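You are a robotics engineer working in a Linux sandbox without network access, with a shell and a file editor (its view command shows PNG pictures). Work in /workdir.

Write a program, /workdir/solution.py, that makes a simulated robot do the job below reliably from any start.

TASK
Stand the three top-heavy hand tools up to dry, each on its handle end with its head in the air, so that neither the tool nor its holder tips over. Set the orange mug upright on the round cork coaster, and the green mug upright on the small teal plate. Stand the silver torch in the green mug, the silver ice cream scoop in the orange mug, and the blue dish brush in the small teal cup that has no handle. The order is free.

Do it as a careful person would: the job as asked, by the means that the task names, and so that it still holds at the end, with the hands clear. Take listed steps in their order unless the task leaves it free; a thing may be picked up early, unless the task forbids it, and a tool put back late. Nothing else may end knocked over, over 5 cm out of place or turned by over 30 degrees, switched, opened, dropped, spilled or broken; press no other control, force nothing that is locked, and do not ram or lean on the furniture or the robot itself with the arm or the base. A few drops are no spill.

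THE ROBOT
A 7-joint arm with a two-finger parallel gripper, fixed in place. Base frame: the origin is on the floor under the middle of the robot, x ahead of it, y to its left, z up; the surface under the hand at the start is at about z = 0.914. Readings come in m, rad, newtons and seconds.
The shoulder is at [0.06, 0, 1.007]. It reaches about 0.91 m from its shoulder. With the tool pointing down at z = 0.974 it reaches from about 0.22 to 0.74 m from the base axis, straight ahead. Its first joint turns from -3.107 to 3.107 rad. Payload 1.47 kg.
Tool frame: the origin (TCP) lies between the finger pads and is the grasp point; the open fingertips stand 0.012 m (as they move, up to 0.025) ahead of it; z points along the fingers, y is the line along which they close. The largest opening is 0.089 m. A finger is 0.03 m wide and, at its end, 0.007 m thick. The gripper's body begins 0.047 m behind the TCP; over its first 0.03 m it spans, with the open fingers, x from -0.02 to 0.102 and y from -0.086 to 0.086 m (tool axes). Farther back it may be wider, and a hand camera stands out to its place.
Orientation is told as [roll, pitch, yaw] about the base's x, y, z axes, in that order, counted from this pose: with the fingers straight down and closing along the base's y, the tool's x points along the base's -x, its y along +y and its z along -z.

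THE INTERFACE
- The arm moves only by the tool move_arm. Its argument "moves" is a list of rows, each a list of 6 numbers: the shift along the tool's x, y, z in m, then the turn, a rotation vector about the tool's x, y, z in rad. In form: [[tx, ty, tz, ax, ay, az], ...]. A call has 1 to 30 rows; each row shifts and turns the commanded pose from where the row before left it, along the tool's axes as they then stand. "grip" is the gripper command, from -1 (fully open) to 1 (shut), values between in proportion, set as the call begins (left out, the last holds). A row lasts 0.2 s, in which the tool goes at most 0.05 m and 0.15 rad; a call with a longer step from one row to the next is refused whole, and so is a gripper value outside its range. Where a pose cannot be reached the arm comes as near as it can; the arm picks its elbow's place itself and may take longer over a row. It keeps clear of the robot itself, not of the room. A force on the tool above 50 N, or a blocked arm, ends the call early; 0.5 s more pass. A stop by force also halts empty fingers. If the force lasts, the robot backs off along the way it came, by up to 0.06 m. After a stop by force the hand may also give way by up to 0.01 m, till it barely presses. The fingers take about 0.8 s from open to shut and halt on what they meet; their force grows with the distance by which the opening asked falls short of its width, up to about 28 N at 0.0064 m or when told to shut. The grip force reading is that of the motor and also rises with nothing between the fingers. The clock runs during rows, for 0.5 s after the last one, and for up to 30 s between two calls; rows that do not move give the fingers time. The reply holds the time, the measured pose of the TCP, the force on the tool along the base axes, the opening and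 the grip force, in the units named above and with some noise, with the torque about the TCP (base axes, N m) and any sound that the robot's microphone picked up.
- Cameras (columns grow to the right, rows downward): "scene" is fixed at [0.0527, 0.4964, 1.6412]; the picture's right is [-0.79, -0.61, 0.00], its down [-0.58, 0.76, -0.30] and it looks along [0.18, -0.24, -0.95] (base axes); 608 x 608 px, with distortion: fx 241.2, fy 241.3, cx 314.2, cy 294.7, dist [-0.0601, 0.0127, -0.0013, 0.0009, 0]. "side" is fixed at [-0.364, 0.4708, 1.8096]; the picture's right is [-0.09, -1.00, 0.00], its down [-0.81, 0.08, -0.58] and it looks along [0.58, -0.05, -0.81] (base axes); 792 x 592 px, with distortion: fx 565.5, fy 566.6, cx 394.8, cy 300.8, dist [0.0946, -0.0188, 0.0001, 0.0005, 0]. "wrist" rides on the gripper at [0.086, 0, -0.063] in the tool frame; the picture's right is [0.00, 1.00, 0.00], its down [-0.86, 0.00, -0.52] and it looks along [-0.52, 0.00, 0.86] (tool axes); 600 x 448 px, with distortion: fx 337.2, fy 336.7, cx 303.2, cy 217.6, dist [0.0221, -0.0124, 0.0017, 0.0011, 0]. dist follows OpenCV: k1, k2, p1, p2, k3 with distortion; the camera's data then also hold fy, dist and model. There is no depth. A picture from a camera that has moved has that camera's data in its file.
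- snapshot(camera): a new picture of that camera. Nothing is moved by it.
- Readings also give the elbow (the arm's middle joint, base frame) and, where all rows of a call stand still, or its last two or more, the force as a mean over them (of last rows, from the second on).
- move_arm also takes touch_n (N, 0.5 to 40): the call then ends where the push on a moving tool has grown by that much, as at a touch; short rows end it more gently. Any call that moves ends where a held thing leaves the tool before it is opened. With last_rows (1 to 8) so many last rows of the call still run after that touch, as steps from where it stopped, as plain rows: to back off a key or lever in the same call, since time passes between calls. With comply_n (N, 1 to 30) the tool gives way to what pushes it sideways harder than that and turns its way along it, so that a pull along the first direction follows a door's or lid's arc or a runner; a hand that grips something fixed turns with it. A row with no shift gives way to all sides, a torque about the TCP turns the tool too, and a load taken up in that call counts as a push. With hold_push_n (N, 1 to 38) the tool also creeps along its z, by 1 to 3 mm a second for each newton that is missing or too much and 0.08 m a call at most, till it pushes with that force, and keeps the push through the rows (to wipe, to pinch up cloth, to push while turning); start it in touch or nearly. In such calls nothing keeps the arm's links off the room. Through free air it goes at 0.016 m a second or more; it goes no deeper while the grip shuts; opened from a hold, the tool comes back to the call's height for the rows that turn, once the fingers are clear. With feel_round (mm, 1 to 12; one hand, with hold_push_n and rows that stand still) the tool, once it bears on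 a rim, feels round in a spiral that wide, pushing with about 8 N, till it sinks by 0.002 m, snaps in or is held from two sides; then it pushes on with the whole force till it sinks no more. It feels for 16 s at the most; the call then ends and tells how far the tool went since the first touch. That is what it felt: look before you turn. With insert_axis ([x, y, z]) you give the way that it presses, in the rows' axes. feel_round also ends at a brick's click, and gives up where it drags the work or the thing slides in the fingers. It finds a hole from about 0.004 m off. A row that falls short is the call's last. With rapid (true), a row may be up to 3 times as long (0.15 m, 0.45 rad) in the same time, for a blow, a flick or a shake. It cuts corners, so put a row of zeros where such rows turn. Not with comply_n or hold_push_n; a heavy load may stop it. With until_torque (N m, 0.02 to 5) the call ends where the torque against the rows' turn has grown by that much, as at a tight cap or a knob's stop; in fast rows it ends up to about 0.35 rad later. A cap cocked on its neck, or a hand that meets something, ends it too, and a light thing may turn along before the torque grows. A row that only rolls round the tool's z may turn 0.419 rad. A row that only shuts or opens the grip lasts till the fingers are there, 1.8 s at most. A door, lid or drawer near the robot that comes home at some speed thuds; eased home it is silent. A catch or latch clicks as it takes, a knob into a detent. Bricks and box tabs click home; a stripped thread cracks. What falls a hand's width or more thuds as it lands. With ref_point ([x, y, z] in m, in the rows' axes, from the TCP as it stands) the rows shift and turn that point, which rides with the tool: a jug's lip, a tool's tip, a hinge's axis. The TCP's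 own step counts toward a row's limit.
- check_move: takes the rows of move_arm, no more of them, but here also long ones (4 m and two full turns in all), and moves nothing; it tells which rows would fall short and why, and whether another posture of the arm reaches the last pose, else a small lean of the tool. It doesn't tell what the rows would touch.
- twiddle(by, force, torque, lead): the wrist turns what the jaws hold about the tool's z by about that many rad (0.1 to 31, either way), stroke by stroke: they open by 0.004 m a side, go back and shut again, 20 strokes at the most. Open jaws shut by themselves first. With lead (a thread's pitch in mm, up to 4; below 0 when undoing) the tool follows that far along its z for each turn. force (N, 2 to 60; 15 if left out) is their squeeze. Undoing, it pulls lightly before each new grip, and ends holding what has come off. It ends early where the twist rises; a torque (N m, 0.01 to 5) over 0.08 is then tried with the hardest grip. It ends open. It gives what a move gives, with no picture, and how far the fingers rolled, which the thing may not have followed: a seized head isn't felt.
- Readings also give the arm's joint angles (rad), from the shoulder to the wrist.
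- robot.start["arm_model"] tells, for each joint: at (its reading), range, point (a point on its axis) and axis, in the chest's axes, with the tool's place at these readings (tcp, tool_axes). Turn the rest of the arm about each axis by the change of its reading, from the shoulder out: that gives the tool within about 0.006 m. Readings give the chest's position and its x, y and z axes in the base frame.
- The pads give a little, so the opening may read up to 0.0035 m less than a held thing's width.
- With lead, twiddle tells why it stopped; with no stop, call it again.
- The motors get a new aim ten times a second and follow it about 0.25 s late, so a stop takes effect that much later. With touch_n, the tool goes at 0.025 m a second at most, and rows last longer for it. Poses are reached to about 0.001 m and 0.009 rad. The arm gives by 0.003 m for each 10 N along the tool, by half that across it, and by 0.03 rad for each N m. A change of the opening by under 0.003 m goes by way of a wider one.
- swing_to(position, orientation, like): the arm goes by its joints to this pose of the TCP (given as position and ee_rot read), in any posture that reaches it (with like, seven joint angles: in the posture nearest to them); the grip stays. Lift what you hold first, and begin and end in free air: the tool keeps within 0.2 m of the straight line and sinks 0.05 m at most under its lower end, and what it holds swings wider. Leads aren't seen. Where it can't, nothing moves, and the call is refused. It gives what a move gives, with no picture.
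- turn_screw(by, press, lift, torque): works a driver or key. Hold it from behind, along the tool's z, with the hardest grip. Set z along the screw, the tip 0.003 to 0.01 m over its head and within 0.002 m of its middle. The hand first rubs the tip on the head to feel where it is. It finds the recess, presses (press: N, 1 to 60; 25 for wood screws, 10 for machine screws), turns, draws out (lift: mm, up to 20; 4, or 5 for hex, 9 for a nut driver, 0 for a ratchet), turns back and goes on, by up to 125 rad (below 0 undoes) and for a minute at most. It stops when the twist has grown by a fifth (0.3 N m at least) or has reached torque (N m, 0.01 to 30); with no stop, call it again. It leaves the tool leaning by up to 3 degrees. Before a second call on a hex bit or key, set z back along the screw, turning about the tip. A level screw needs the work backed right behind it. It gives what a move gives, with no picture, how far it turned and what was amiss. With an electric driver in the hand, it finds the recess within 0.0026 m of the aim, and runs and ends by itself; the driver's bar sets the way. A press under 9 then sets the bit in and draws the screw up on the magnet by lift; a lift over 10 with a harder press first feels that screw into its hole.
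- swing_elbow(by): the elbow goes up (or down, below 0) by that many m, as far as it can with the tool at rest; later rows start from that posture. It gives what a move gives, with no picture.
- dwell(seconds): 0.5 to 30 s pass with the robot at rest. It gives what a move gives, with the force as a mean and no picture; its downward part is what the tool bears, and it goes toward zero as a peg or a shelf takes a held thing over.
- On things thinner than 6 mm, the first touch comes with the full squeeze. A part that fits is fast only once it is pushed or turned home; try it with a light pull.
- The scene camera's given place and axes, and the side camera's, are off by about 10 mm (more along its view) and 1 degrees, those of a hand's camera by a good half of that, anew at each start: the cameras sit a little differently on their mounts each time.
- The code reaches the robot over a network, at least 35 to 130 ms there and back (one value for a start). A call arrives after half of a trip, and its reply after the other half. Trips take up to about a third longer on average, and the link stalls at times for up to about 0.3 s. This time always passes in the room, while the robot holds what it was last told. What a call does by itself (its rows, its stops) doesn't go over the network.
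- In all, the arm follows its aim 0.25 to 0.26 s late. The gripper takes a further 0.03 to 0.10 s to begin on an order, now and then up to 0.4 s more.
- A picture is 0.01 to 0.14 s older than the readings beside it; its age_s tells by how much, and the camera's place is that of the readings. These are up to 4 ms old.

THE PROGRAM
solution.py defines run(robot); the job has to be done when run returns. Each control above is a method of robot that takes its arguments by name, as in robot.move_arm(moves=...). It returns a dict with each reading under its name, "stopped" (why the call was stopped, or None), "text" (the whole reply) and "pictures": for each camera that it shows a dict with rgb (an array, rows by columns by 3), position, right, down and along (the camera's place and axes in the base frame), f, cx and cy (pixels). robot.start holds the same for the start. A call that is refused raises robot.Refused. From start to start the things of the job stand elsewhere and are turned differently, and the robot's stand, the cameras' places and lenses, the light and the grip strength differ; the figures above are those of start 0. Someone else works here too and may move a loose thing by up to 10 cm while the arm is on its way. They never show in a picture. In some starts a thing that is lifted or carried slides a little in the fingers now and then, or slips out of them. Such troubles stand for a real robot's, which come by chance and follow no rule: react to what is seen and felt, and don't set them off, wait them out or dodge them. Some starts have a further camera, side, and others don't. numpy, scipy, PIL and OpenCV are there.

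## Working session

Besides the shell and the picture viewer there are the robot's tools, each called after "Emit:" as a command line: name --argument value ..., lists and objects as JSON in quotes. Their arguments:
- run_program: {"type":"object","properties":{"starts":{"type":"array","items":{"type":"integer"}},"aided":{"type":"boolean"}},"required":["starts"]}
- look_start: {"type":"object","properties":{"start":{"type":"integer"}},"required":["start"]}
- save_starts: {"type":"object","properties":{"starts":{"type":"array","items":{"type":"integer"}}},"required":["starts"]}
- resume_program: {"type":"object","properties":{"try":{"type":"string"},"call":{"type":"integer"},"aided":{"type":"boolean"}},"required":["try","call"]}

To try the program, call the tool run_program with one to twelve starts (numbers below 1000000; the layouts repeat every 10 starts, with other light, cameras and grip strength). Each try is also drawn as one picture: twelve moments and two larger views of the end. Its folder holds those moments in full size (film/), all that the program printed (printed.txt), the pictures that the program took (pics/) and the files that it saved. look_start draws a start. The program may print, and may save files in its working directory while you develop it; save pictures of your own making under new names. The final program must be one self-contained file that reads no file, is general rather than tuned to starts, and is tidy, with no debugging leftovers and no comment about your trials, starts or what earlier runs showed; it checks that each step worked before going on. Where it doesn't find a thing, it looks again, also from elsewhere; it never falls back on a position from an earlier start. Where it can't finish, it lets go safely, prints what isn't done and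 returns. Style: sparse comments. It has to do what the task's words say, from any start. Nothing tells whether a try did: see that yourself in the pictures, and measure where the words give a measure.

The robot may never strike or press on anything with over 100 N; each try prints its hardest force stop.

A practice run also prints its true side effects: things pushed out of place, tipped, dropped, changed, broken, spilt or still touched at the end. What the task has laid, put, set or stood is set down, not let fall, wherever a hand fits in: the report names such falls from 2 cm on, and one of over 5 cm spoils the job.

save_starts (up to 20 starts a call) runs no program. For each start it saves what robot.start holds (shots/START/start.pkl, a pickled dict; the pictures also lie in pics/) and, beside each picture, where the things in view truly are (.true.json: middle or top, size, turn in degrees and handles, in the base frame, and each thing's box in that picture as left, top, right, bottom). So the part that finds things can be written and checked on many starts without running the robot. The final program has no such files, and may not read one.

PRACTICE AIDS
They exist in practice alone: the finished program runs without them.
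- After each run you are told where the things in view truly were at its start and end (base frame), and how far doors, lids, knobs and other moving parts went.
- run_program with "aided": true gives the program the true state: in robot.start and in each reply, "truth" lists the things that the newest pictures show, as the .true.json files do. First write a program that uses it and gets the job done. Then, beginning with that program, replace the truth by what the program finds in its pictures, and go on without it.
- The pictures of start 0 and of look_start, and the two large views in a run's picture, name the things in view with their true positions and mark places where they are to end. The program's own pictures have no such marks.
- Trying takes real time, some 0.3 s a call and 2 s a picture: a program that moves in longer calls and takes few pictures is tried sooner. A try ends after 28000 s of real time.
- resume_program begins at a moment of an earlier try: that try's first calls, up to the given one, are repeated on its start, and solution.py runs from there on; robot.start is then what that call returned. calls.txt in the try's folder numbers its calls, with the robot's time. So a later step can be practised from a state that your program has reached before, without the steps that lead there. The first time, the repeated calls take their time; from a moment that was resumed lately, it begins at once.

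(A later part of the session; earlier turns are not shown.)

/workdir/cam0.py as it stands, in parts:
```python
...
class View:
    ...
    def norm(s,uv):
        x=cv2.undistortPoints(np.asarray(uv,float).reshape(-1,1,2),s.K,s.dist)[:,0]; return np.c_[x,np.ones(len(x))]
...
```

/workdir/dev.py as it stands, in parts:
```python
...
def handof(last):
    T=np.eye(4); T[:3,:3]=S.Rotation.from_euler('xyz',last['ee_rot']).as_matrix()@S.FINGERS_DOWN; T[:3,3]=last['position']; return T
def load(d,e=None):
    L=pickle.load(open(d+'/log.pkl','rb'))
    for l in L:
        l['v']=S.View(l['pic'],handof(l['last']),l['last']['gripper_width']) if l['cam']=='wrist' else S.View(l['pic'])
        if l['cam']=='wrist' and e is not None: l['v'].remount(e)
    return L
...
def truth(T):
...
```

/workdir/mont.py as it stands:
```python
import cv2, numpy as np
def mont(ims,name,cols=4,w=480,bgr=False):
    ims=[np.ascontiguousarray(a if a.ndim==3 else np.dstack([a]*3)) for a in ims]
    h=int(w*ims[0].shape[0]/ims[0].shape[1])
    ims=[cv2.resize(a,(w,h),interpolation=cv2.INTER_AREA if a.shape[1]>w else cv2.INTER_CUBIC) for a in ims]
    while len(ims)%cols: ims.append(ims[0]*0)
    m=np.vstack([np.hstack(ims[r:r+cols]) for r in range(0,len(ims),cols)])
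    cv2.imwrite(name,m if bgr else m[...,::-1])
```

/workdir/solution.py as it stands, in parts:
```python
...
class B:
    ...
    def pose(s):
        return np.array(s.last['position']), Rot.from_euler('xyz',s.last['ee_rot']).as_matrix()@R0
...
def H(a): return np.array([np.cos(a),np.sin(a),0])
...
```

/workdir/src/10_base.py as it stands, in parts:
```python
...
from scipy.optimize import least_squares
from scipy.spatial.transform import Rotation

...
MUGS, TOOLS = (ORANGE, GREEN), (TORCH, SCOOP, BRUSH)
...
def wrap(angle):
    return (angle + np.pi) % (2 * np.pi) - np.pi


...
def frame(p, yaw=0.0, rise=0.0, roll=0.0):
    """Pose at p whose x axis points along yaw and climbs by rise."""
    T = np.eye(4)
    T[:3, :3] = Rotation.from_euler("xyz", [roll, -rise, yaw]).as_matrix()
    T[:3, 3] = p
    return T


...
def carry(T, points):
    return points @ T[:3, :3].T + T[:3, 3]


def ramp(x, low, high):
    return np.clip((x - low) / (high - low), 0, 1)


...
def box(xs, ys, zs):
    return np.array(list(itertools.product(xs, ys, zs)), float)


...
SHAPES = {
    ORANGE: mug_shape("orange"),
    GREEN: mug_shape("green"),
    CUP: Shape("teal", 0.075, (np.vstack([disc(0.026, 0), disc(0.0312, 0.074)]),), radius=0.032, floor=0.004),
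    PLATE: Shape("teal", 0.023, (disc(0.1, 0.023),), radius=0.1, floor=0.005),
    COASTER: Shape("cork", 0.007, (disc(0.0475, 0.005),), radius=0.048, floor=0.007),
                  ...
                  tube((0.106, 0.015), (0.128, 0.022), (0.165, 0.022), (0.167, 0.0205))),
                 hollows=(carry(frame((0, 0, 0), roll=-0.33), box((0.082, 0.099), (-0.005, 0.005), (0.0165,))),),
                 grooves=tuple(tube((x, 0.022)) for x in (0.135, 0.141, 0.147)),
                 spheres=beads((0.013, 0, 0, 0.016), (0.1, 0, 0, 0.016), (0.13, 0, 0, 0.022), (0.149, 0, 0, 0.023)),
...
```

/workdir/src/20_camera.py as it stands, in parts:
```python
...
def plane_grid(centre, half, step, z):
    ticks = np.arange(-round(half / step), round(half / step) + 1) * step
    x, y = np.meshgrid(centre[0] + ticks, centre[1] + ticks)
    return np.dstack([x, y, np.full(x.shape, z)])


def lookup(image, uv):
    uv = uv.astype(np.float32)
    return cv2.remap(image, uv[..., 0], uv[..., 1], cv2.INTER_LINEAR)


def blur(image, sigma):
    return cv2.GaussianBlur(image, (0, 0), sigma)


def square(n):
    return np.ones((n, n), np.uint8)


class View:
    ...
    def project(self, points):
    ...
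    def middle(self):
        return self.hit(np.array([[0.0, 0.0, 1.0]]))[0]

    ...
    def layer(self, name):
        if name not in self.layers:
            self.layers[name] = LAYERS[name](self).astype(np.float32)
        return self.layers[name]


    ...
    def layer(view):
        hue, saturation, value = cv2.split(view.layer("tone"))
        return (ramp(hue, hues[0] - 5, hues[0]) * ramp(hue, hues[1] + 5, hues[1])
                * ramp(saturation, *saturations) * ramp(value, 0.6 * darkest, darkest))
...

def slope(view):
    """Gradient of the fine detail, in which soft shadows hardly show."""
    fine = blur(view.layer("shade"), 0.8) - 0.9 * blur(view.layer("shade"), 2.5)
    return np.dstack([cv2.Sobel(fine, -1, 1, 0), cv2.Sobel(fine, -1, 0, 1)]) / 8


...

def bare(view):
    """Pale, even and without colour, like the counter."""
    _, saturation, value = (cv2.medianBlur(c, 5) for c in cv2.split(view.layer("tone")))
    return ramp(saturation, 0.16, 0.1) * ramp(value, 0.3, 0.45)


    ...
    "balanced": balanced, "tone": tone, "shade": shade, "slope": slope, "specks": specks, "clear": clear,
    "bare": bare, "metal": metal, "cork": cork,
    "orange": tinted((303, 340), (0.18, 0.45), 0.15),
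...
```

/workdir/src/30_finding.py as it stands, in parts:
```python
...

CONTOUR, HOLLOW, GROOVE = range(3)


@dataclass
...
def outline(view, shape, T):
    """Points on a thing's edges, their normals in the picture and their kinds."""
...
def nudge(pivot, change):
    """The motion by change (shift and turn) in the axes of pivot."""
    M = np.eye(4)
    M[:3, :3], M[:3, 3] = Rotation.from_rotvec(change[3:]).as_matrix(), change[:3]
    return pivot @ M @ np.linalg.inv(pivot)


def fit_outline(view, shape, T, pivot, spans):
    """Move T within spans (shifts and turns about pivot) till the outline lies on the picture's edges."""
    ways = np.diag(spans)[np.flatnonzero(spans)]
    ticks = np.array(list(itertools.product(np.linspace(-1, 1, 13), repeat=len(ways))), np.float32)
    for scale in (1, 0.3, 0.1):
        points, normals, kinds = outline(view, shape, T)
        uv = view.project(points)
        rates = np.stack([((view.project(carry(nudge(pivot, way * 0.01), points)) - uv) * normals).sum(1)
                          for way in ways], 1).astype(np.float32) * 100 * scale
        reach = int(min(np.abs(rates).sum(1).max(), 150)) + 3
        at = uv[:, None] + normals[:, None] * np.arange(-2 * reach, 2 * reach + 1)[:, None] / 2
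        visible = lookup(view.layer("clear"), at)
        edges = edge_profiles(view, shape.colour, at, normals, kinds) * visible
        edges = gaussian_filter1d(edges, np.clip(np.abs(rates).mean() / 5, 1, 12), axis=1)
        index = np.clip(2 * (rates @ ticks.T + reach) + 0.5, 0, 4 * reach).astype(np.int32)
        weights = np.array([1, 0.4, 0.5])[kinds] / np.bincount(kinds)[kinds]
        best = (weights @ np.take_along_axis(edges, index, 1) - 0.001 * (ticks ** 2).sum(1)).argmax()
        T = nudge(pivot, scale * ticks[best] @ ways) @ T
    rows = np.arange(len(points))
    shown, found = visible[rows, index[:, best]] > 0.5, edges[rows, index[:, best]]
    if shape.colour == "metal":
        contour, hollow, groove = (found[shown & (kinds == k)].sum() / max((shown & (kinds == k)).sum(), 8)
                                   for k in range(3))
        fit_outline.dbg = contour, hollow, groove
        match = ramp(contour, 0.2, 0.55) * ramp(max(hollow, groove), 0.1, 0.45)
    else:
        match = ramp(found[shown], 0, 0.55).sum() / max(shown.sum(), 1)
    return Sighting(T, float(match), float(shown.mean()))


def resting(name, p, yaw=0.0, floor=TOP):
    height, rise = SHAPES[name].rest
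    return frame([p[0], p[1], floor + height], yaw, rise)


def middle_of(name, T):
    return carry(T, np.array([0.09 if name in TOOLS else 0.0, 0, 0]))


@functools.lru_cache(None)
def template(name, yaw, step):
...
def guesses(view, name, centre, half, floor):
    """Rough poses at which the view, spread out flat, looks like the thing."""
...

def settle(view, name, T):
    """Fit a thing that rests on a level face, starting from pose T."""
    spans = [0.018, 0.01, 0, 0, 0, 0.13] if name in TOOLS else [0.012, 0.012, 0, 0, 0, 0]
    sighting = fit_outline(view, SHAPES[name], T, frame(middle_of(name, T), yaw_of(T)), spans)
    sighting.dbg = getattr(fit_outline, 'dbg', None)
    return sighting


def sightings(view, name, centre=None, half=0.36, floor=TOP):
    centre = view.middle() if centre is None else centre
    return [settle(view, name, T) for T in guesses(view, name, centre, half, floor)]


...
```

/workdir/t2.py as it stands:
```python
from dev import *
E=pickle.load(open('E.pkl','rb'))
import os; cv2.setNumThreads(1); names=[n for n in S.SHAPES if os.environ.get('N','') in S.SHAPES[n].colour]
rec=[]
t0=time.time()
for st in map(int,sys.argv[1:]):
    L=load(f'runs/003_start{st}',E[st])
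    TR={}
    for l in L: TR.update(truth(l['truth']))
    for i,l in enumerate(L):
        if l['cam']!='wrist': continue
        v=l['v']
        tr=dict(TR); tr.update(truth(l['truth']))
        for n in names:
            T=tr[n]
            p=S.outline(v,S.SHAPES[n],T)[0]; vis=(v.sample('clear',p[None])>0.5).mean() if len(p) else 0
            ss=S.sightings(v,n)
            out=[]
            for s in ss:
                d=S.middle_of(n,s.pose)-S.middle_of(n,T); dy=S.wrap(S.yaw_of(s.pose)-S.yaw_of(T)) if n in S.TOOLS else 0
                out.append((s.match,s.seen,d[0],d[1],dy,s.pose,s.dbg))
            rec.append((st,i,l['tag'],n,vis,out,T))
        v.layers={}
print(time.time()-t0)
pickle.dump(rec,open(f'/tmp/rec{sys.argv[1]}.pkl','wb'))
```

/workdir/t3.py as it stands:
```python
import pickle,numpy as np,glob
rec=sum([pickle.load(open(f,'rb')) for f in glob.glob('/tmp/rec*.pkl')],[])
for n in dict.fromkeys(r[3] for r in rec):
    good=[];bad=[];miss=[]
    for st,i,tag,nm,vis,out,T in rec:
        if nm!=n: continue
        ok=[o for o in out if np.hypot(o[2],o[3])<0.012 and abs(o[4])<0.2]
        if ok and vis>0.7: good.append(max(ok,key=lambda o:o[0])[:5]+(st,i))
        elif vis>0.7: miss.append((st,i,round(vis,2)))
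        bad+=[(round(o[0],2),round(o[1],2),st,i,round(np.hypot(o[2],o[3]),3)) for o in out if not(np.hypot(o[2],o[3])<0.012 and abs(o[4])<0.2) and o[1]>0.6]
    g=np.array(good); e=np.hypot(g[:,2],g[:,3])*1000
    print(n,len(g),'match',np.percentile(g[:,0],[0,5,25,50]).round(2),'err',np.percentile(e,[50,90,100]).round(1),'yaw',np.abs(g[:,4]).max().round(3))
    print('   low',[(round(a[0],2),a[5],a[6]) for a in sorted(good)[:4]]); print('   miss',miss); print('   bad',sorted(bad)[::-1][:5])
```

```bash
cd /workdir; python - <<'EOF'
s=open('/workdir/src/30_finding.py').read()
s=s.replace('''    ticks = np.array(list(itertools.product(np.linspace(-1, 1, 13), repeat=len(ways))), np.float32)
    for scale in (1, 0.3, 0.1):
''','''    count = 15 if len(ways) > 2 else 41
    ticks = np.array(list(itertools.product(np.linspace(-1, 1, count), repeat=len(ways))), np.float32)
    for scale in (1, 0.45, 0.1):
''').replace("np.clip(np.abs(rates).mean() / 5, 1, 12)","np.clip(2.5 * np.abs(rates).mean() / count, 1, 12)")
s=s.replace("[0.018, 0.01, 0, 0, 0, 0.13] if name in TOOLS else [0.012, 0.012, 0, 0, 0, 0]","[0.022, 0.012, 0, 0, 0, 0.15] if name in TOOLS else [0.03, 0.03, 0, 0, 0, 0]")
open('/workdir/src/30_finding.py','w').write(s)
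EOF
cat >> t3.py <<'EOF'
for n in ('torch','ice cream scoop'):
    G=[];B=[]
    for st,i,tag,nm,vis,out,T in rec:
        if nm!=n: continue
        for o in out:
            if o[1]<0.6: continue
            (G if np.hypot(o[2],o[3])<0.007 and abs(o[4])<0.1 else B).append(list(o[6])+[o[1],np.hypot(o[2],o[3]),st,i])
    G=np.array(G);B=np.array(B); B=B[B[:,4]>0.03]
    print(n,len(G),len(B)); print(np.percentile(G[:,:3],[0,3,10,50],axis=0).round(2).T.tolist()); print(np.percentile(B[:,:3],[50,90,97,100],axis=0).round(2).T.tolist())
    w=np.array([1,1,1]); np.set_printoptions(suppress=True,precision=2)
    print(G[np.argsort(G[:,:3]@w)[:4]]); print(B[np.argsort(-B[:,:3]@w)[:5]])
EOF
export OMP_NUM_THREADS=1 OPENBLAS_NUM_THREADS=1; python t2.py 0 1 2 3 4 & python t2.py 5 6 7 8 9; wait; python t3.py | sed 's/np.float64//g'
```

```text
182.5794439315796
190.77643537521362
orange mug 35 match [0.88 0.91 0.94 0.96] err [1.2 1.7 3.1] yaw 0.0
   low [(0.88, 6, 0), (0.91, 8, 0), (0.91, 2, 5), (0.92, 3, 5)]
   miss []
   bad [(0.3, 0.68, 6, 2, (0.075)), (0.22, 0.82, 3, 9, (0.081)), (0.19, 1.0, 4, 2, (0.078)), (0.17, 1.0, 3, 0, (0.11)), (0.15, 0.78, 3, 15, (0.122))]
green mug 23 match [0.85 0.88 0.92 0.93] err [1.1 1.9 3.2] yaw 0.0
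   low [(0.85, 5, 0), (0.88, 2, 1), (0.88, 1, 0), (0.9, 7, 0)]
   miss []
   bad [(0.33, 1.0, 4, 0, (0.58)), (0.32, 1.0, 3, 0, (0.555)), (0.28, 1.0, 9, 0, (0.548)), (0.24, 1.0, 7, 13, (0.306)), (0.23, 0.64, 4, 1, (0.078))]
teal cup 41 match [0.64 0.77 0.88 0.94] err [1.2 2.1 2.5] yaw 0.0
   low [(0.64, 5, 11), (0.76, 3, 11), (0.77, 1, 1), (0.83, 0, 5)]
   miss []
   bad [(0.37, 1.0, 4, 2, (0.542)), (0.35, 0.74, 7, 15, (0.569)), (0.34, 1.0, 4, 2, (0.602)), (0.34, 0.73, 0, 6, (0.744)), (0.33, 1.0, 0, 2, (0.766))]
teal plate 38 match [0.33 0.86 0.97 1.  ] err [1.6 3.9 6.1] yaw 0.0
   low [(0.33, 8, 14), (0.71, 3, 8), (0.89, 3, 14), (0.92, 5, 14)]
   miss []
   bad [(0.22, 0.62, 9, 1, (0.869)), (0.21, 0.62, 9, 1, (0.87)), (0.19, 0.68, 5, 9, (0.025)), (0.17, 0.72, 4, 5, (0.676)), (0.17, 0.71, 4, 5, (0.679))]
cork coaster 54 match [0.71 0.98 1.   1.  ] err [1.3 2.6 4.1] yaw 0.0
   low [(0.71, 3, 9), (0.97, 3, 14), (0.98, 3, 15), (0.99, 3, 8)]
   miss []
   bad [(0.66, 1.0, 0, 0, (0.338)), (0.44, 1.0, 0, 5, (0.368)), (0.43, 1.0, 0, 5, (0.368)), (0.33, 1.0, 0, 5, (0.377)), (0.2, 0.73, 8, 0, (0.062))]
torch 41 match [0.63 0.69 0.79 0.85] err [1.4 2.2 2.7] yaw 0.016
   low [(0.63, 8, 10), (0.68, 7, 1), (0.69, 3, 9), (0.7, 3, 10)]
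   miss [(2, 15, (0.75)), (4, 1, (1.0)), (7, 15, (0.81)), (8, 14, (0.81))]
   bad [(0.87, 1.0, 8, 3, (0.545)), (0.81, 0.96, 8, 2, (0.524)), (0.77, 0.73, 2, 2, (0.154)), (0.71, 1.0, 5, 1, (0.009)), (0.68, 0.63, 6, 7, (0.598))]
ice cream scoop 57 match [0.63 0.87 1.   1.  ] err [1.4 2.5 4.9] yaw 0.052
   low [(0.63, 1, 1), (0.69, 5, 1), (0.84, 5, 14), (0.88, 3, 9)]
   miss [(0, 9, (1.0)), (2, 9, (0.81)), (6, 1, (0.9)), (8, 9, (0.79)), (9, 1, (0.73))]
   bad [(0.74, 0.84, 2, 9, (0.014)), (0.72, 0.83, 6, 1, (0.162)), (0.69, 1.0, 2, 15, (0.121)), (0.67, 0.84, 2, 1, (0.114)), (0.67, 0.76, 4, 11, (0.545))]
dish brush 40 match [0.95 0.95 0.98 0.99] err [1.1 1.6 2.9] yaw 0.018
   low [(0.95, 3, 13), (0.95, 1, 11), (0.96, 1, 5), (0.96, 4, 9)]
   miss []
   bad [(0.77, 0.81, 6, 5, (0.022)), (0.75, 0.77, 0, 5, (0.012)), (0.71, 1.0, 1, 0, (0.015)), (0.7, 1.0, 6, 1, (0.019)), (0.68, 1.0, 3, 12, (0.016))]
torch 72 659
[[0.37, 0.42, 0.44, 0.49], [0.0, 0.51, 0.54, 0.69], [0.39, 0.49, 0.53, 0.61]]
[[0.27, 0.37, 0.43, 0.56], [0.35, 0.5, 0.55, 0.73], [0.06, 0.13, 0.17, 0.29]]
[[ 0.52  0.    0.51  0.71  0.    5.    5.  ]
 [ 0.37  0.52  0.4   1.    0.01  3.    9.  ]
 [ 0.46  0.51  0.39  1.    0.01  1.   10.  ]
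 [ 0.44  0.57  0.55  1.    0.    7.    1.  ]]
[[0.42 0.68 0.15 0.91 0.76 7.   3.  ]
 [0.44 0.42 0.29 0.72 0.16 2.   2.  ]
 [0.47 0.52 0.16 0.73 0.15 2.   2.  ]
 [0.48 0.51 0.11 0.96 0.52 8.   2.  ]
 [0.5  0.5  0.1  1.   0.55 8.   3.  ]]
ice cream scoop 102 630
[[0.43, 0.51, 0.54, 0.64], [0.29, 0.34, 0.44, 0.6], [0.0, 0.0, 0.0, 0.0]]
[[0.29, 0.39, 0.45, 0.49], [0.26, 0.38, 0.52, 0.74], [0.0, 0.0, 0.0, 0.0]]
[[ 0.43  0.36  0.    0.75  0.01  6.    8.  ]
 [ 0.5   0.44  0.    1.    0.    9.   15.  ]
 [ 0.5   0.55  0.    1.    0.    3.    9.  ]
 [ 0.51  0.54  0.    1.    0.    3.    9.  ]]
[[ 0.44  0.71  0.    1.    0.12  2.   15.  ]
 [ 0.43  0.64  0.    0.84  0.11  2.    1.  ]
 [ 0.33  0.71  0.    0.98  0.14  3.   15.  ]
 [ 0.29  0.74  0.    1.    0.65  4.   13.  ]
 [ 0.34  0.68  0.    0.82  0.06  0.    8.  ]]
```

```bash
cd /workdir; cat > t1.py <<'EOF'
from dev import *
from S import *
E=pickle.load(open('E.pkl','rb'))
ims=[]
for st,i,n in ((4,1,TORCH),(7,15,TORCH),(8,14,TORCH),(0,9,SCOOP),(2,9,SCOOP),(6,1,SCOOP),(8,9,SCOOP),(1,1,SCOOP)):
    l=load(f'runs/003_start{st}',E[st])[i]; v=l['v']; m=v.layer('metal')*v.layer('clear')
    im=(np.dstack([m,m*0.3,m*0.3])*100+v.rgb*0.6).astype(np.uint8)
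    for k,T in enumerate(guesses(v,n,v.middle(),0.36,TOP)):
        a,b=v.project(carry(T,np.array([[0,0,0],[0.17,0,0.]]))).astype(int); cv2.arrowedLine(im,tuple(a),tuple(b),(0,255,0),1)
    ims.append(im)
mont(ims,'v/a.png',cols=4,w=480)
EOF
python t1.py
```

```text
(no output)
```

View /workdir/v/a.png

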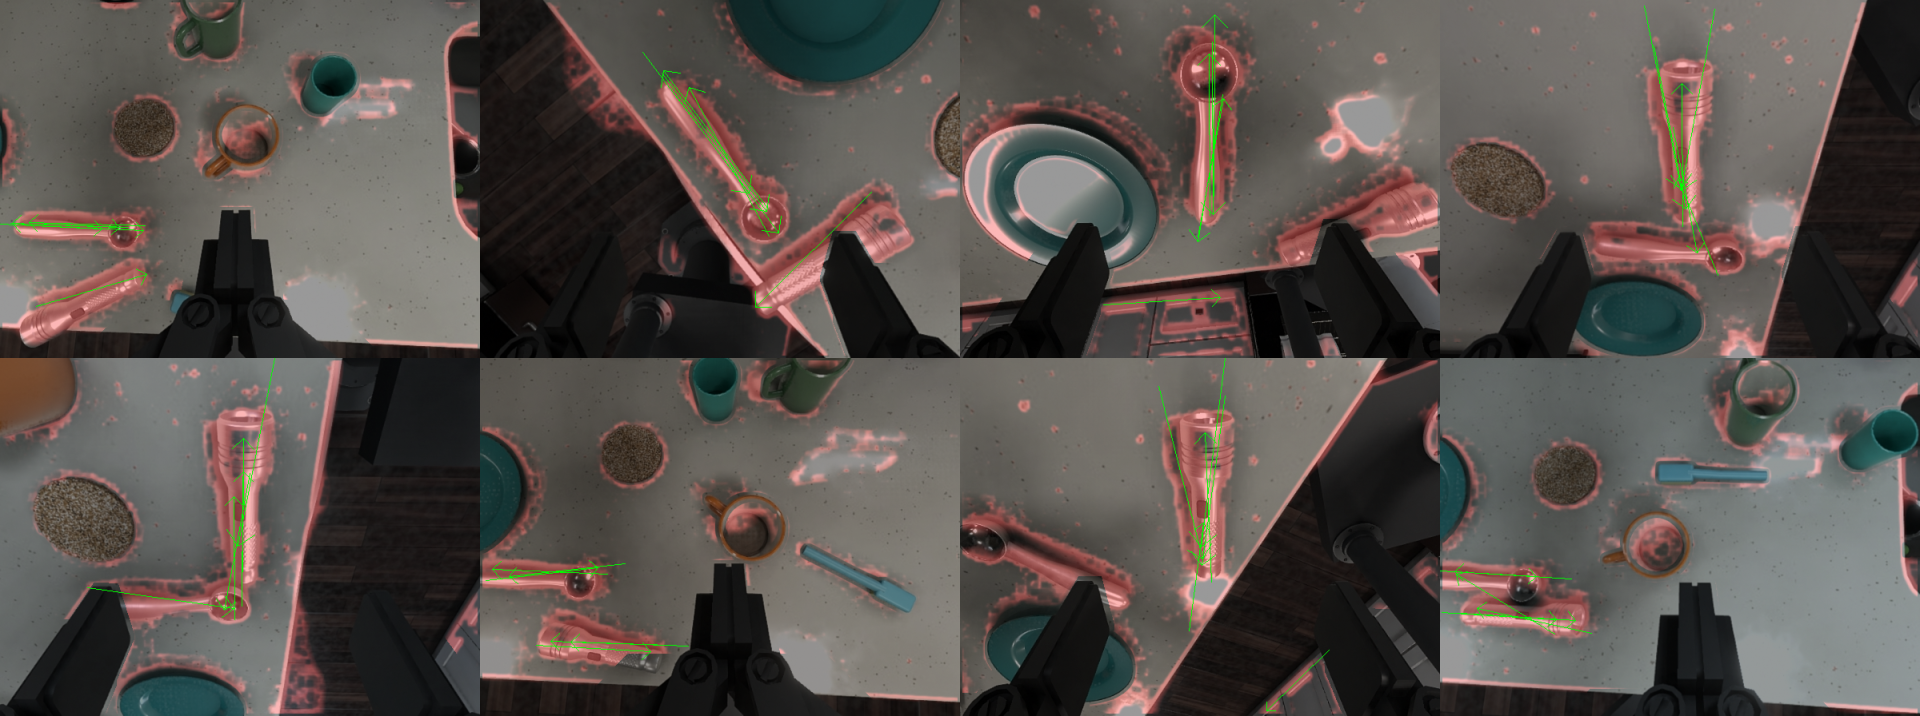

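```bash
cd /workdir; python - <<'EOF'
s=open('/workdir/src/30_finding.py').read()
a=s.index('@functools.lru_cache(None)'); b=s.index('def settle(')
s=s[:a]+'''def coarse(image):
    """A millimetre map averaged over cells of CELL."""
    k = round(CELL / 0.001)
    n = len(image) // k
    return image[:n * k, :n * k].reshape(n, k, n, k).mean((1, 3))


def directions(image):
    """Edges as complex numbers of length up to 1 at twice their angle, so that their sign drops out."""
    g = (cv2.Sobel(image, -1, 1, 0) + 1j * cv2.Sobel(image, -1, 0, 1)) / 8
    return g * g / (np.abs(g) ** 2 + 0.012 ** 2)


@functools.lru_cache(None)
def template(name, yaw):
    """What a thing looks like from above: its edge directions if of metal, else where its colour is and is not."""
    shape, T = SHAPES[name], frame(np.zeros(3), yaw)
    n = 3 * int(((shape.radius or 0.1) + 0.02) / CELL) + 1
    drawing = np.zeros((2 * n + 1, 2 * n + 1), np.uint8)

    def corners(part):
        xy = (carry(T, part) - middle_of(name, T))[:, :2] * 1000 + n
        return cv2.convexHull(np.rint(xy * 16).astype(np.int32))

    for part in shape.parts:
        cv2.fillConvexPoly(drawing, corners(part), 1, shift=4)
    if shape.colour == "metal":
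        cv2.polylines(drawing, [corners(mark) for mark in shape.hollows + shape.grooves], True, 0, 2, shift=4)
        edges = directions(0.1 * blur(drawing.astype(np.float32), 1.2))
        return (coarse(edges / np.abs(edges).sum()) * 9).astype(np.complex64)
    if name in MUGS:
        r = np.hypot(*np.mgrid[-n:n + 1, -n:n + 1]) / 1000
        drawing, beside = np.abs(r - 0.0385) < 0.002, np.abs(r - 0.029) < 0.004
    else:
        beside = np.abs(cv2.distanceTransform(1 - drawing, cv2.DIST_L2, 3) - 9) < 6
    return (coarse(drawing / drawing.sum() - 0.8 * beside / beside.sum()) * 9).astype(np.float32)


def guesses(view, name, centre, half, floor):
    """Rough poses at which the view, spread out flat, looks like the thing."""
    shape = SHAPES[name]
    grid = plane_grid(centre, half + 0.1, CELL, floor + shape.height)
    uv = view.project(grid).astype(np.float32)
    fine = cv2.resize(uv, None, fx=3, fy=3)
    if shape.colour == "metal":
        flat = coarse(directions(lookup(view.layer("detail"), fine))) * lookup(view.layer("grey"), uv)
    else:
        flat = coarse(lookup(view.layer(shape.colour), fine))
    flat = flat * lookup(view.layer("clear"), uv)
    if np.abs(flat).sum() * CELL ** 2 < 0.0004:
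        return
    yaws = np.linspace(0, 2 * np.pi, 60, endpoint=False) if name in TOOLS else np.zeros(1)
    scores = np.stack([correlate(flat, template(name, yaw), "same", "fft").real for yaw in yaws])
    scores *= np.linalg.norm(grid[..., :2] - centre[:2], axis=2) < half
    least = max(0.5 * scores.max(), 0.1)
    for _ in range(4):
        k, i, j = np.unravel_index(scores.argmax(), scores.shape)
        if scores[k, i, j] < least:
            return
        yield resting(name, grid[i, j] - middle_of(name, frame(np.zeros(3), yaws[k])), yaws[k], floor)
        scores[np.abs(wrap(yaws - yaws[k])) < 0.5] *= np.linalg.norm(grid - grid[i, j], axis=2) > 0.03


'''+s[b:]
s=s.replace('CONTOUR, HOLLOW, GROOVE = range(3)\n','CONTOUR, HOLLOW, GROOVE = range(3)\nCELL = 0.003\n')
s=s.replace("match = ramp(contour, 0.2, 0.55) * ramp(max(hollow, groove), 0.1, 0.45)","match = (ramp(contour, 0.2, 0.45) * ramp(groove, 0.15, 0.5) if shape.grooves\n                 else ramp(contour, 0.3, 0.6) * ramp(hollow, 0.1, 0.45))")
s=s.replace("[0.022, 0.012, 0, 0, 0, 0.15]","[0.012, 0.009, 0, 0, 0, 0.12]")
open('/workdir/src/30_finding.py','w').write(s)
s=open('/workdir/src/20_camera.py').read()
a=s.index('def slope(view):'); b=s.index('def bare(view):')
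s=s[:a]+'''def detail(view):
    """Fine changes of brightness, in which soft shadows hardly show."""
    return blur(view.layer("shade"), 0.8) - 0.9 * blur(view.layer("shade"), 2.5)


def slope(view):
    return np.dstack([cv2.Sobel(view.layer("detail"), -1, 1, 0), cv2.Sobel(view.layer("detail"), -1, 0, 1)]) / 8


def grey(view):
    """Without colour and not amid darkness."""
    coloured = cv2.dilate(ramp(blur(view.layer("tone")[..., 1], 1), 0.15, 0.3), square(5))
    return (1 - coloured) * ramp(blur(view.layer("bare"), 10), 0.15, 0.5)


'''+s[b:]
s=s.replace('"metal": metal,','"grey": grey, "detail": detail,')
open('/workdir/src/20_camera.py','w').write(s)
s=open('/workdir/src/10_base.py').read()
s=s.replace('''                 hollows=(carry(frame((0, 0, 0), roll=-0.33), box((0.082, 0.099), (-0.005, 0.005), (0.0165,))),),
''','').replace("from scipy.spatial","from scipy.signal import correlate\nfrom scipy.spatial")
open('/workdir/src/10_base.py','w').write(s)
EOF
export OMP_NUM_THREADS=1 OPENBLAS_NUM_THREADS=1; python t2.py 0 1 2 3 4 & python t2.py 5 6 7 8 9; wait; python t3.py | sed 's/np.float64//g' | head -34
```

```text
167.0190978050232
167.0931224822998
orange mug 35 match [0.88 0.91 0.93 0.96] err [1.2 1.7 2.9] yaw 0.0
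   low [(0.88, 6, 0), (0.9, 8, 0), (0.91, 2, 5), (0.93, 7, 5)]
   miss []
   bad [(0.31, 0.68, 6, 2, (0.075)), (0.2, 0.82, 3, 9, (0.081)), (0.2, 0.67, 5, 0, (0.079)), (0.2, 0.65, 6, 9, (0.17)), (0.19, 0.78, 1, 0, (0.076))]
green mug 23 match [0.85 0.88 0.91 0.94] err [1.  1.8 3. ] yaw 0.0
   low [(0.85, 5, 0), (0.87, 2, 1), (0.88, 1, 0), (0.9, 7, 0)]
   miss []
   bad [(0.28, 1.0, 0, 13, (0.495)), (0.24, 1.0, 7, 13, (0.306)), (0.23, 1.0, 2, 13, (0.516)), (0.23, 0.64, 4, 1, (0.078)), (0.22, 1.0, 8, 1, (0.112))]
teal cup 41 match [0.63 0.78 0.9  0.95] err [1.2 2.3 2.9] yaw 0.0
   low [(0.63, 5, 11), (0.74, 3, 11), (0.78, 1, 1), (0.84, 6, 6)]
   miss []
   bad [(0.37, 1.0, 4, 2, (0.542)), (0.36, 0.74, 7, 15, (0.569)), (0.35, 1.0, 9, 2, (0.784)), (0.34, 0.71, 5, 9, (0.624)), (0.33, 1.0, 9, 2, (0.781))]
teal plate 38 match [0.33 0.88 0.96 1.  ] err [1.6 3.9 5.9] yaw 0.0
   low [(0.33, 8, 14), (0.73, 3, 8), (0.9, 3, 14), (0.92, 9, 8)]
   miss []
   bad [(0.22, 0.62, 9, 1, (0.87)), (0.21, 0.69, 8, 0, (0.45)), (0.2, 0.69, 8, 0, (0.447)), (0.19, 0.68, 5, 9, (0.025)), (0.19, 0.64, 6, 0, (0.489))]
cork coaster 54 match [0.7  0.98 1.   1.  ] err [1.4 2.6 4.1] yaw 0.0
   low [(0.7, 3, 9), (0.97, 3, 14), (0.97, 3, 15), (0.98, 3, 8)]
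   miss []
   bad [(0.73, 1.0, 6, 0, (0.174)), (0.72, 1.0, 6, 0, (0.174)), (0.67, 1.0, 0, 0, (0.338)), (0.66, 1.0, 0, 0, (0.337)), (0.66, 1.0, 0, 0, (0.337))]
torch 44 match [0.24 0.75 1.   1.  ] err [ 1.4  4.5 11.2] yaw 0.02
   low [(0.24, 0, 14), (0.55, 6, 9), (0.75, 9, 9), (0.77, 4, 14)]
   miss [(8, 14, (0.82)), (9, 5, (0.71))]
   bad [(0.58, 0.76, 9, 5, (0.012)), (0.29, 1.0, 8, 14, (0.201)), (0.21, 0.79, 8, 14, (0.286)), (0.2, 1.0, 4, 14, (0.014)), (0.17, 1.0, 8, 14, (0.257))]
ice cream scoop 61 match [0.52 0.71 0.93 1.  ] err [ 1.5  2.9 10.9] yaw 0.137
   low [(0.52, 0, 9), (0.66, 3, 9), (0.68, 8, 9), (0.71, 5, 1)]
   miss [(2, 9, (0.81))]
   bad [(0.82, 0.61, 4, 6, (0.135)), (0.75, 1.0, 0, 7, (0.43)), (0.67, 0.94, 4, 7, (0.449)), (0.62, 0.7, 0, 7, (0.41)), (0.6, 0.96, 8, 14, (0.205))]
dish brush 40 match [0.92 0.97 0.98 0.99] err [1.1 1.7 3.4] yaw 0.018
   low [(0.92, 1, 5), (0.95, 4, 9), (0.97, 3, 13), (0.97, 1, 11)]
   miss []
   bad [(0.85, 0.77, 9, 1, (0.012)), (0.79, 0.62, 3, 0, (0.015)), (0.75, 0.72, 5, 0, (0.017)), (0.74, 0.81, 6, 5, (0.024)), (0.72, 1.0, 6, 1, (0.012))]
torch 43 447
[[0.41, 0.43, 0.44, 0.5], [0.0, 0.0, 0.0, 0.0], [0.43, 0.45, 0.52, 0.61]]
```

```bash
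cd /workdir; cat > t1.py <<'EOF'
from dev import *
from S import *
E=pickle.load(open('E.pkl','rb'))
ims=[]
for st,i,n in ((4,6,SCOOP),(0,7,SCOOP),(4,7,SCOOP),(8,14,SCOOP),(6,0,COASTER),(0,0,COASTER),(0,14,TORCH),(5,11,CUP)):
    l=load(f'runs/003_start{st}',E[st])[i]; v=l['v']; im=v.rgb.copy()
    for s in sightings(v,n):
        if s.match<0.2: continue
        uv=v.project(outline(v,SHAPES[n],s.pose)[0]).astype(int)
        for a in uv: cv2.circle(im,tuple(a),1,(255,0,0),-1)
        cv2.putText(im,f'{s.match:.2f}',tuple(uv[0]),0,0.6,(255,255,0),2)
    ims.append(im)
mont(ims,'v/a.png',cols=4,w=450)
EOF
python t1.py
```

```text
(no output)
```

View /workdir/v/a.png

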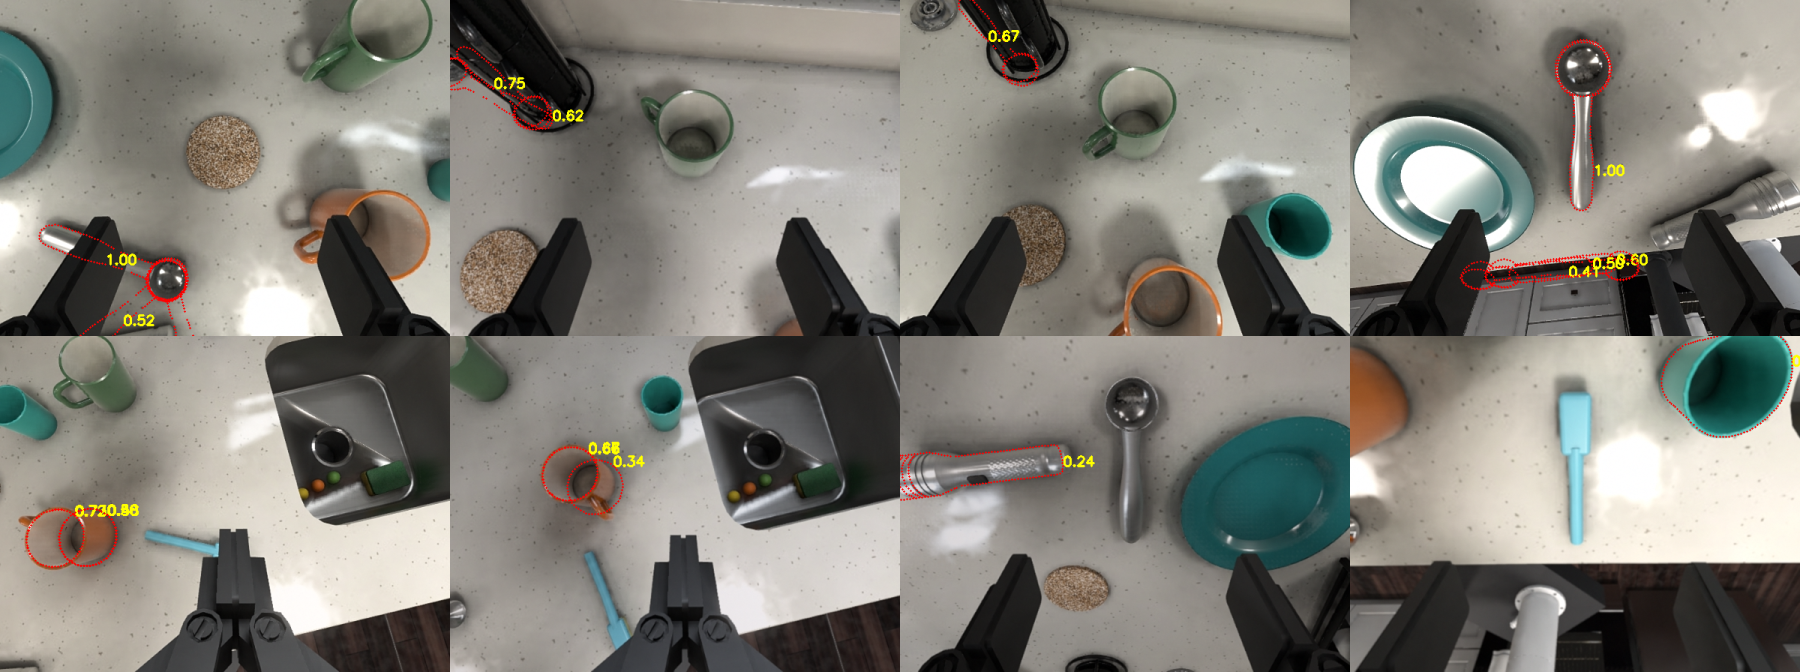

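```bash
cd /workdir; cat > t1.py <<'EOF'
from dev import *
from S import *
E=pickle.load(open('E.pkl','rb'))
L=load('runs/004_start0',E[0])
print([(i,l['tag'],l['cam'][0]) for i,l in enumerate(L)])
ims=[]
for l in L:
    if l['cam']=='side' and l['tag'] in('lifted','down'):
        v=l['v']; H=handof(l['last']); c=v.project(carry(H,np.array([0,0,-0.06]))).astype(int)
        im=cv2.getRectSubPix(v.rgb,(280,210),(float(c[0]),float(c[1]))); ims.append(cv2.resize(im,(600,448)))
ims=[ims[i] for i in (1,2,3,5)]
ims+=[l['pic']['rgb'] for l in L if l['cam']=='wrist' and l['tag'] in('lifted','above')][2:]
mont(ims,'v/a.png',cols=4,w=480)
EOF
python t1.py
```

```text
[(0, 'at mug', 'w'), (1, 'shut', 'w'), (2, 'lifted', 'w'), (3, 'lifted', 's'), (4, 'above', 'w'), (5, 'down', 'w'), (6, 'placed', 'w'), (7, 'at mug', 'w'), (8, 'shut', 'w'), (9, 'lifted', 'w'), (10, 'lifted', 's'), (11, 'above', 'w'), (12, 'down', 'w'), (13, 'placed', 'w'), (14, 'at tool', 'w'), (15, 'shut', 'w'), (16, 'lifted', 'w'), (17, 'lifted', 's'), (18, 'above', 'w'), (19, 'above', 's'), (20, 'down', 'w'), (21, 'down', 's'), (22, 'open', 'w'), (23, 'open', 's'), (24, 'end', 'w'), (25, 'end', 's'), (26, 'at tool', 'w'), (27, 'shut', 'w'), (28, 'lifted', 'w'), (29, 'lifted', 's'), (30, 'above', 'w'), (31, 'above', 's'), (32, 'down', 'w'), (33, 'down', 's'), (34, 'open', 'w'), (35, 'open', 's'), (36, 'end', 'w'), (37, 'end', 's'), (38, 'at tool', 'w'), (39, 'shut', 'w'), (40, 'lifted', 'w'), (41, 'lifted', 's'), (42, 'above', 'w'), (43, 'above', 's'), (44, 'down', 'w'), (45, 'down', 's'), (46, 'open', 'w'), (47, 'open', 's'), (48, 'end', 'w'), (49, 'end', 's')]
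```

View /workdir/v/a.png

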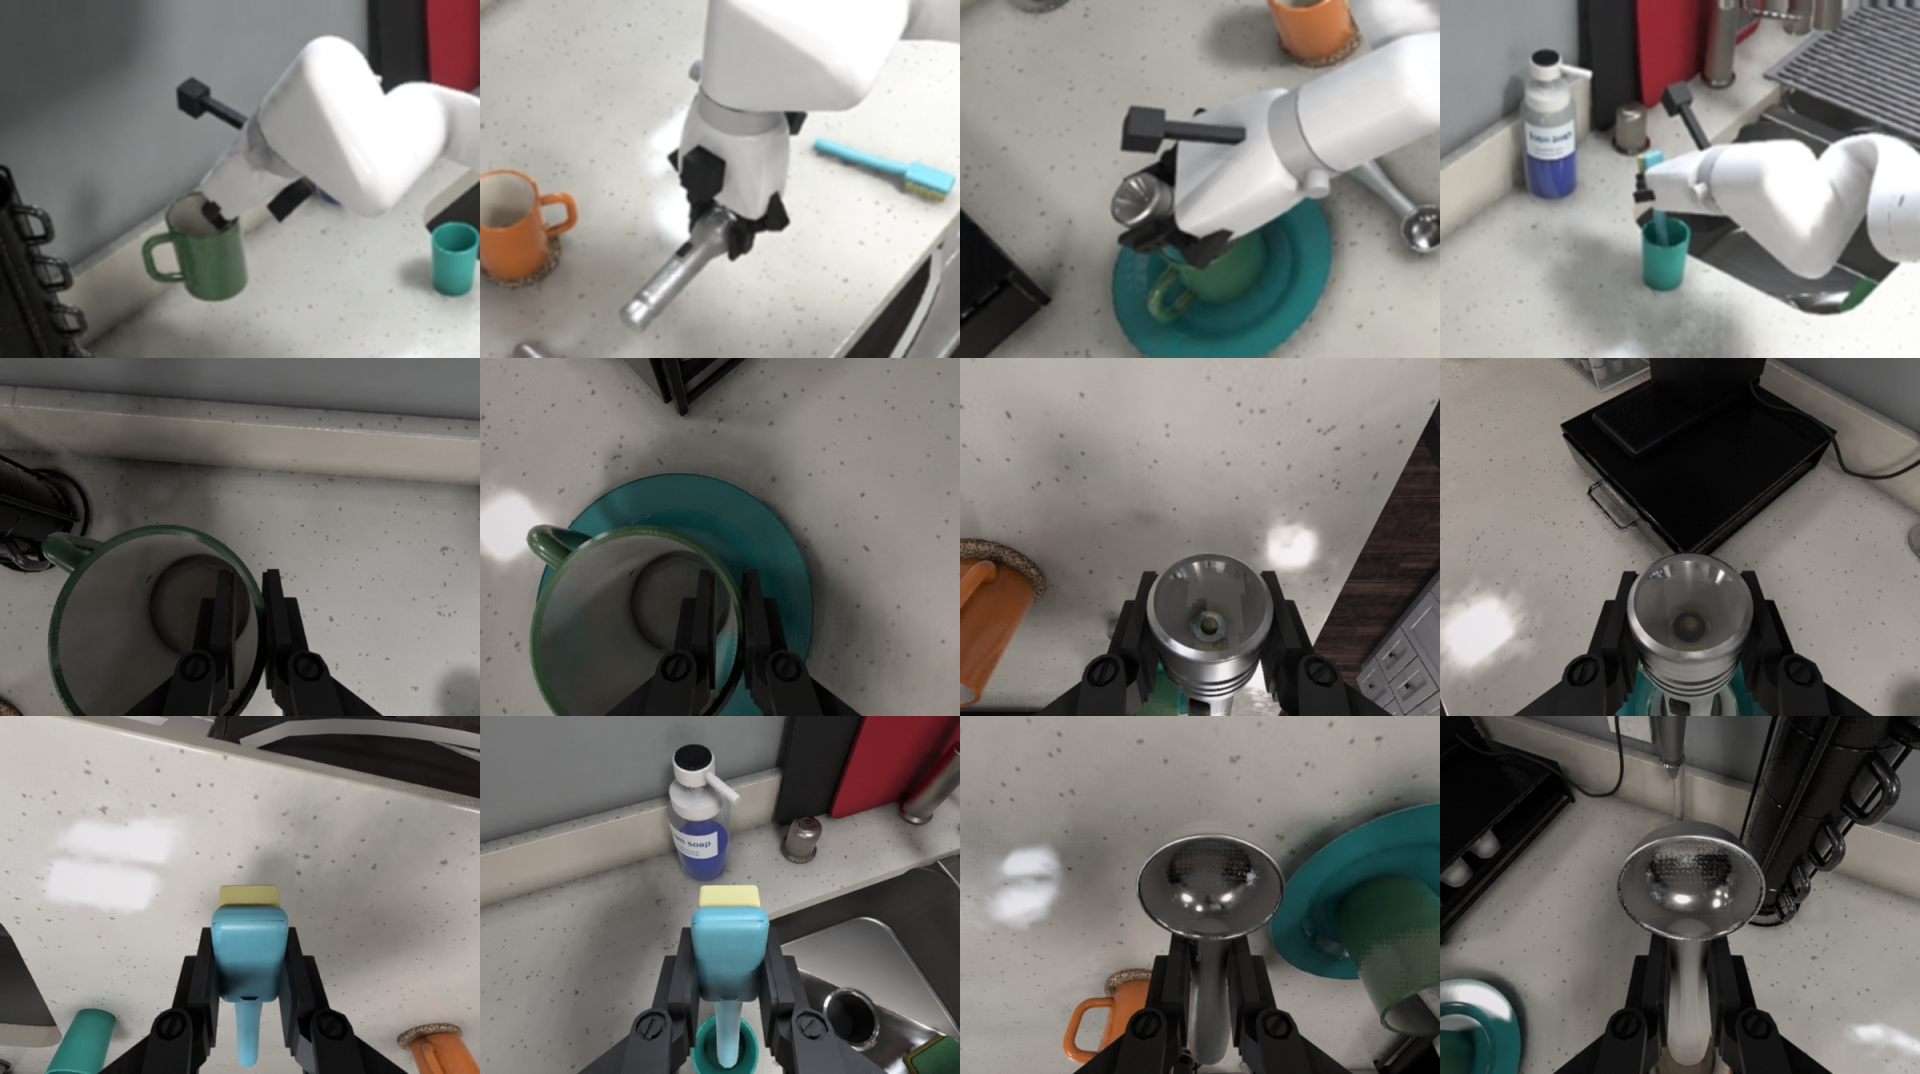

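```bash
cd /workdir; cat > t1.py <<'EOF'
from dev import *
from S import *
E=pickle.load(open('E.pkl','rb'))
L=load('runs/004_start0',E[0])
ims=[]
rng=np.random.default_rng(0)
for n,i0,ii in ((ORANGE,1,(2,4)),(GREEN,8,(9,11)),(TORCH,15,(16,18)),(BRUSH,27,(28,30)),(SCOOP,39,(40,42))):
    G=np.linalg.inv(L[i0]['v'].hand)@truth(L[i0]['truth'] if n!=GREEN else [dict(name='mug',centre=[0,0,0],size=0,yaw=0,foot_top_z=[0,0])]*(sum(t['name']=='mug' and 'centre' in t for t in L[i0]['truth'])==1)+L[i0]['truth'])[n]
    for i in (i0,)+ii:
        v=L[i]['v']; H=v.hand; R=[]
        for k in range(5):
            T=nudge(H,np.array([0.008,0,0.008,0,0.15,0])*rng.uniform(-1,1,6)*(k>0))@H@G
            s=fit_outline(v,SHAPES[n],T,H,[0.014,0,0.014,0,0.25,0]); D=np.linalg.inv(H)@s.pose@np.linalg.inv(G)
            R.append([D[0,3]*1000,D[2,3]*1000,np.degrees(np.arcsin(D[0,2])),s.match*100])
            if k==0: F=s.pose
        print(n[:6],L[i]['tag'],np.round(R).astype(int).tolist())
        if i==ii[0] and n!=ORANGE or (i==ii[1] and n!=ORANGE):
            im=v.rgb.copy(); m=v.layer('clear'); im[cv2.morphologyEx(m,cv2.MORPH_GRADIENT,square(2))>0]=(255,255,0)
            for TT,col in ((H@G,(255,0,0)),(F,(0,255,0))):
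                for a in v.project(outline(v,SHAPES[n],TT)[0]).astype(int): cv2.circle(im,tuple(a),1,col,-1)
            ims.append(im[130:,50:450])
mont(ims,'v/a.png',cols=4,w=500)
EOF
python t1.py
```

```text
orange shut [[0, 0, -4, 77], [-1, 0, -4, 77], [-1, 0, -5, 79], [0, 0, -5, 78], [0, 0, -6, 79]]
orange lifted [[0, -1, -3, 80], [0, -1, -4, 79], [0, -1, -4, 80], [0, -1, -4, 80], [0, -1, -4, 80]]
orange above [[-1, 1, -2, 75], [-1, 1, -2, 75], [-1, 1, -1, 75], [-1, 1, -2, 76], [-1, 1, -2, 75]]
green  shut [[1, -3, 1, 79], [1, -2, 1, 79], [1, -2, 1, 79], [1, -2, 1, 80], [1, -2, 1, 80]]
green  lifted [[1, -3, 1, 73], [1, -3, 1, 75], [1, -3, 1, 74], [1, -3, 1, 74], [1, -3, 0, 75]]
green  above [[1, -1, 5, 76], [1, -1, 4, 75], [1, -1, 5, 75], [1, -1, 4, 74], [1, -1, 4, 75]]
torch shut [[-2, 2, 10, 43], [-5, 5, -1, 32], [-8, 5, 14, 54], [0, 0, 19, 72], [0, 1, 17, 78]]
torch lifted [[1, 0, 18, 63], [0, 0, 16, 72], [-2, 0, 15, 79], [-1, 1, 10, 30], [-2, -1, 15, 76]]
torch above [[-10, 5, -1, 80], [-1, 1, 17, 50], [-6, 5, -3, 47], [-6, 5, -5, 46], [-4, 4, 6, 36]]
dish b shut [[5, -6, 1, 70], [-4, 5, -2, 71], [-5, 6, -2, 70], [-5, 7, -2, 72], [4, -5, 1, 74]]
dish b lifted [[5, -7, 1, 66], [-10, 13, -4, 58], [3, -2, 5, 60], [3, -2, 5, 60], [4, -3, 5, 59]]
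dish b above [[-2, 1, -1, 75], [-5, 4, -2, 80], [-6, 5, -2, 79], [-3, 1, -1, 75], [-5, 5, -2, 80]]
ice cr shut [[1, 3, 0, 100], [1, 4, 0, 98], [1, 3, 1, 96], [1, 3, 0, 98], [1, 3, 0, 98]]
ice cr lifted [[-2, 13, 13, 50], [-3, 6, -1, 33], [-2, 13, 12, 45], [-2, 13, 13, 49], [-1, 8, -2, 32]]
ice cr above [[-3, 6, -1, 43], [-6, 11, 6, 37], [-3, 6, -1, 44], [-6, 12, 6, 37], [-6, 11, 6, 36]]
```

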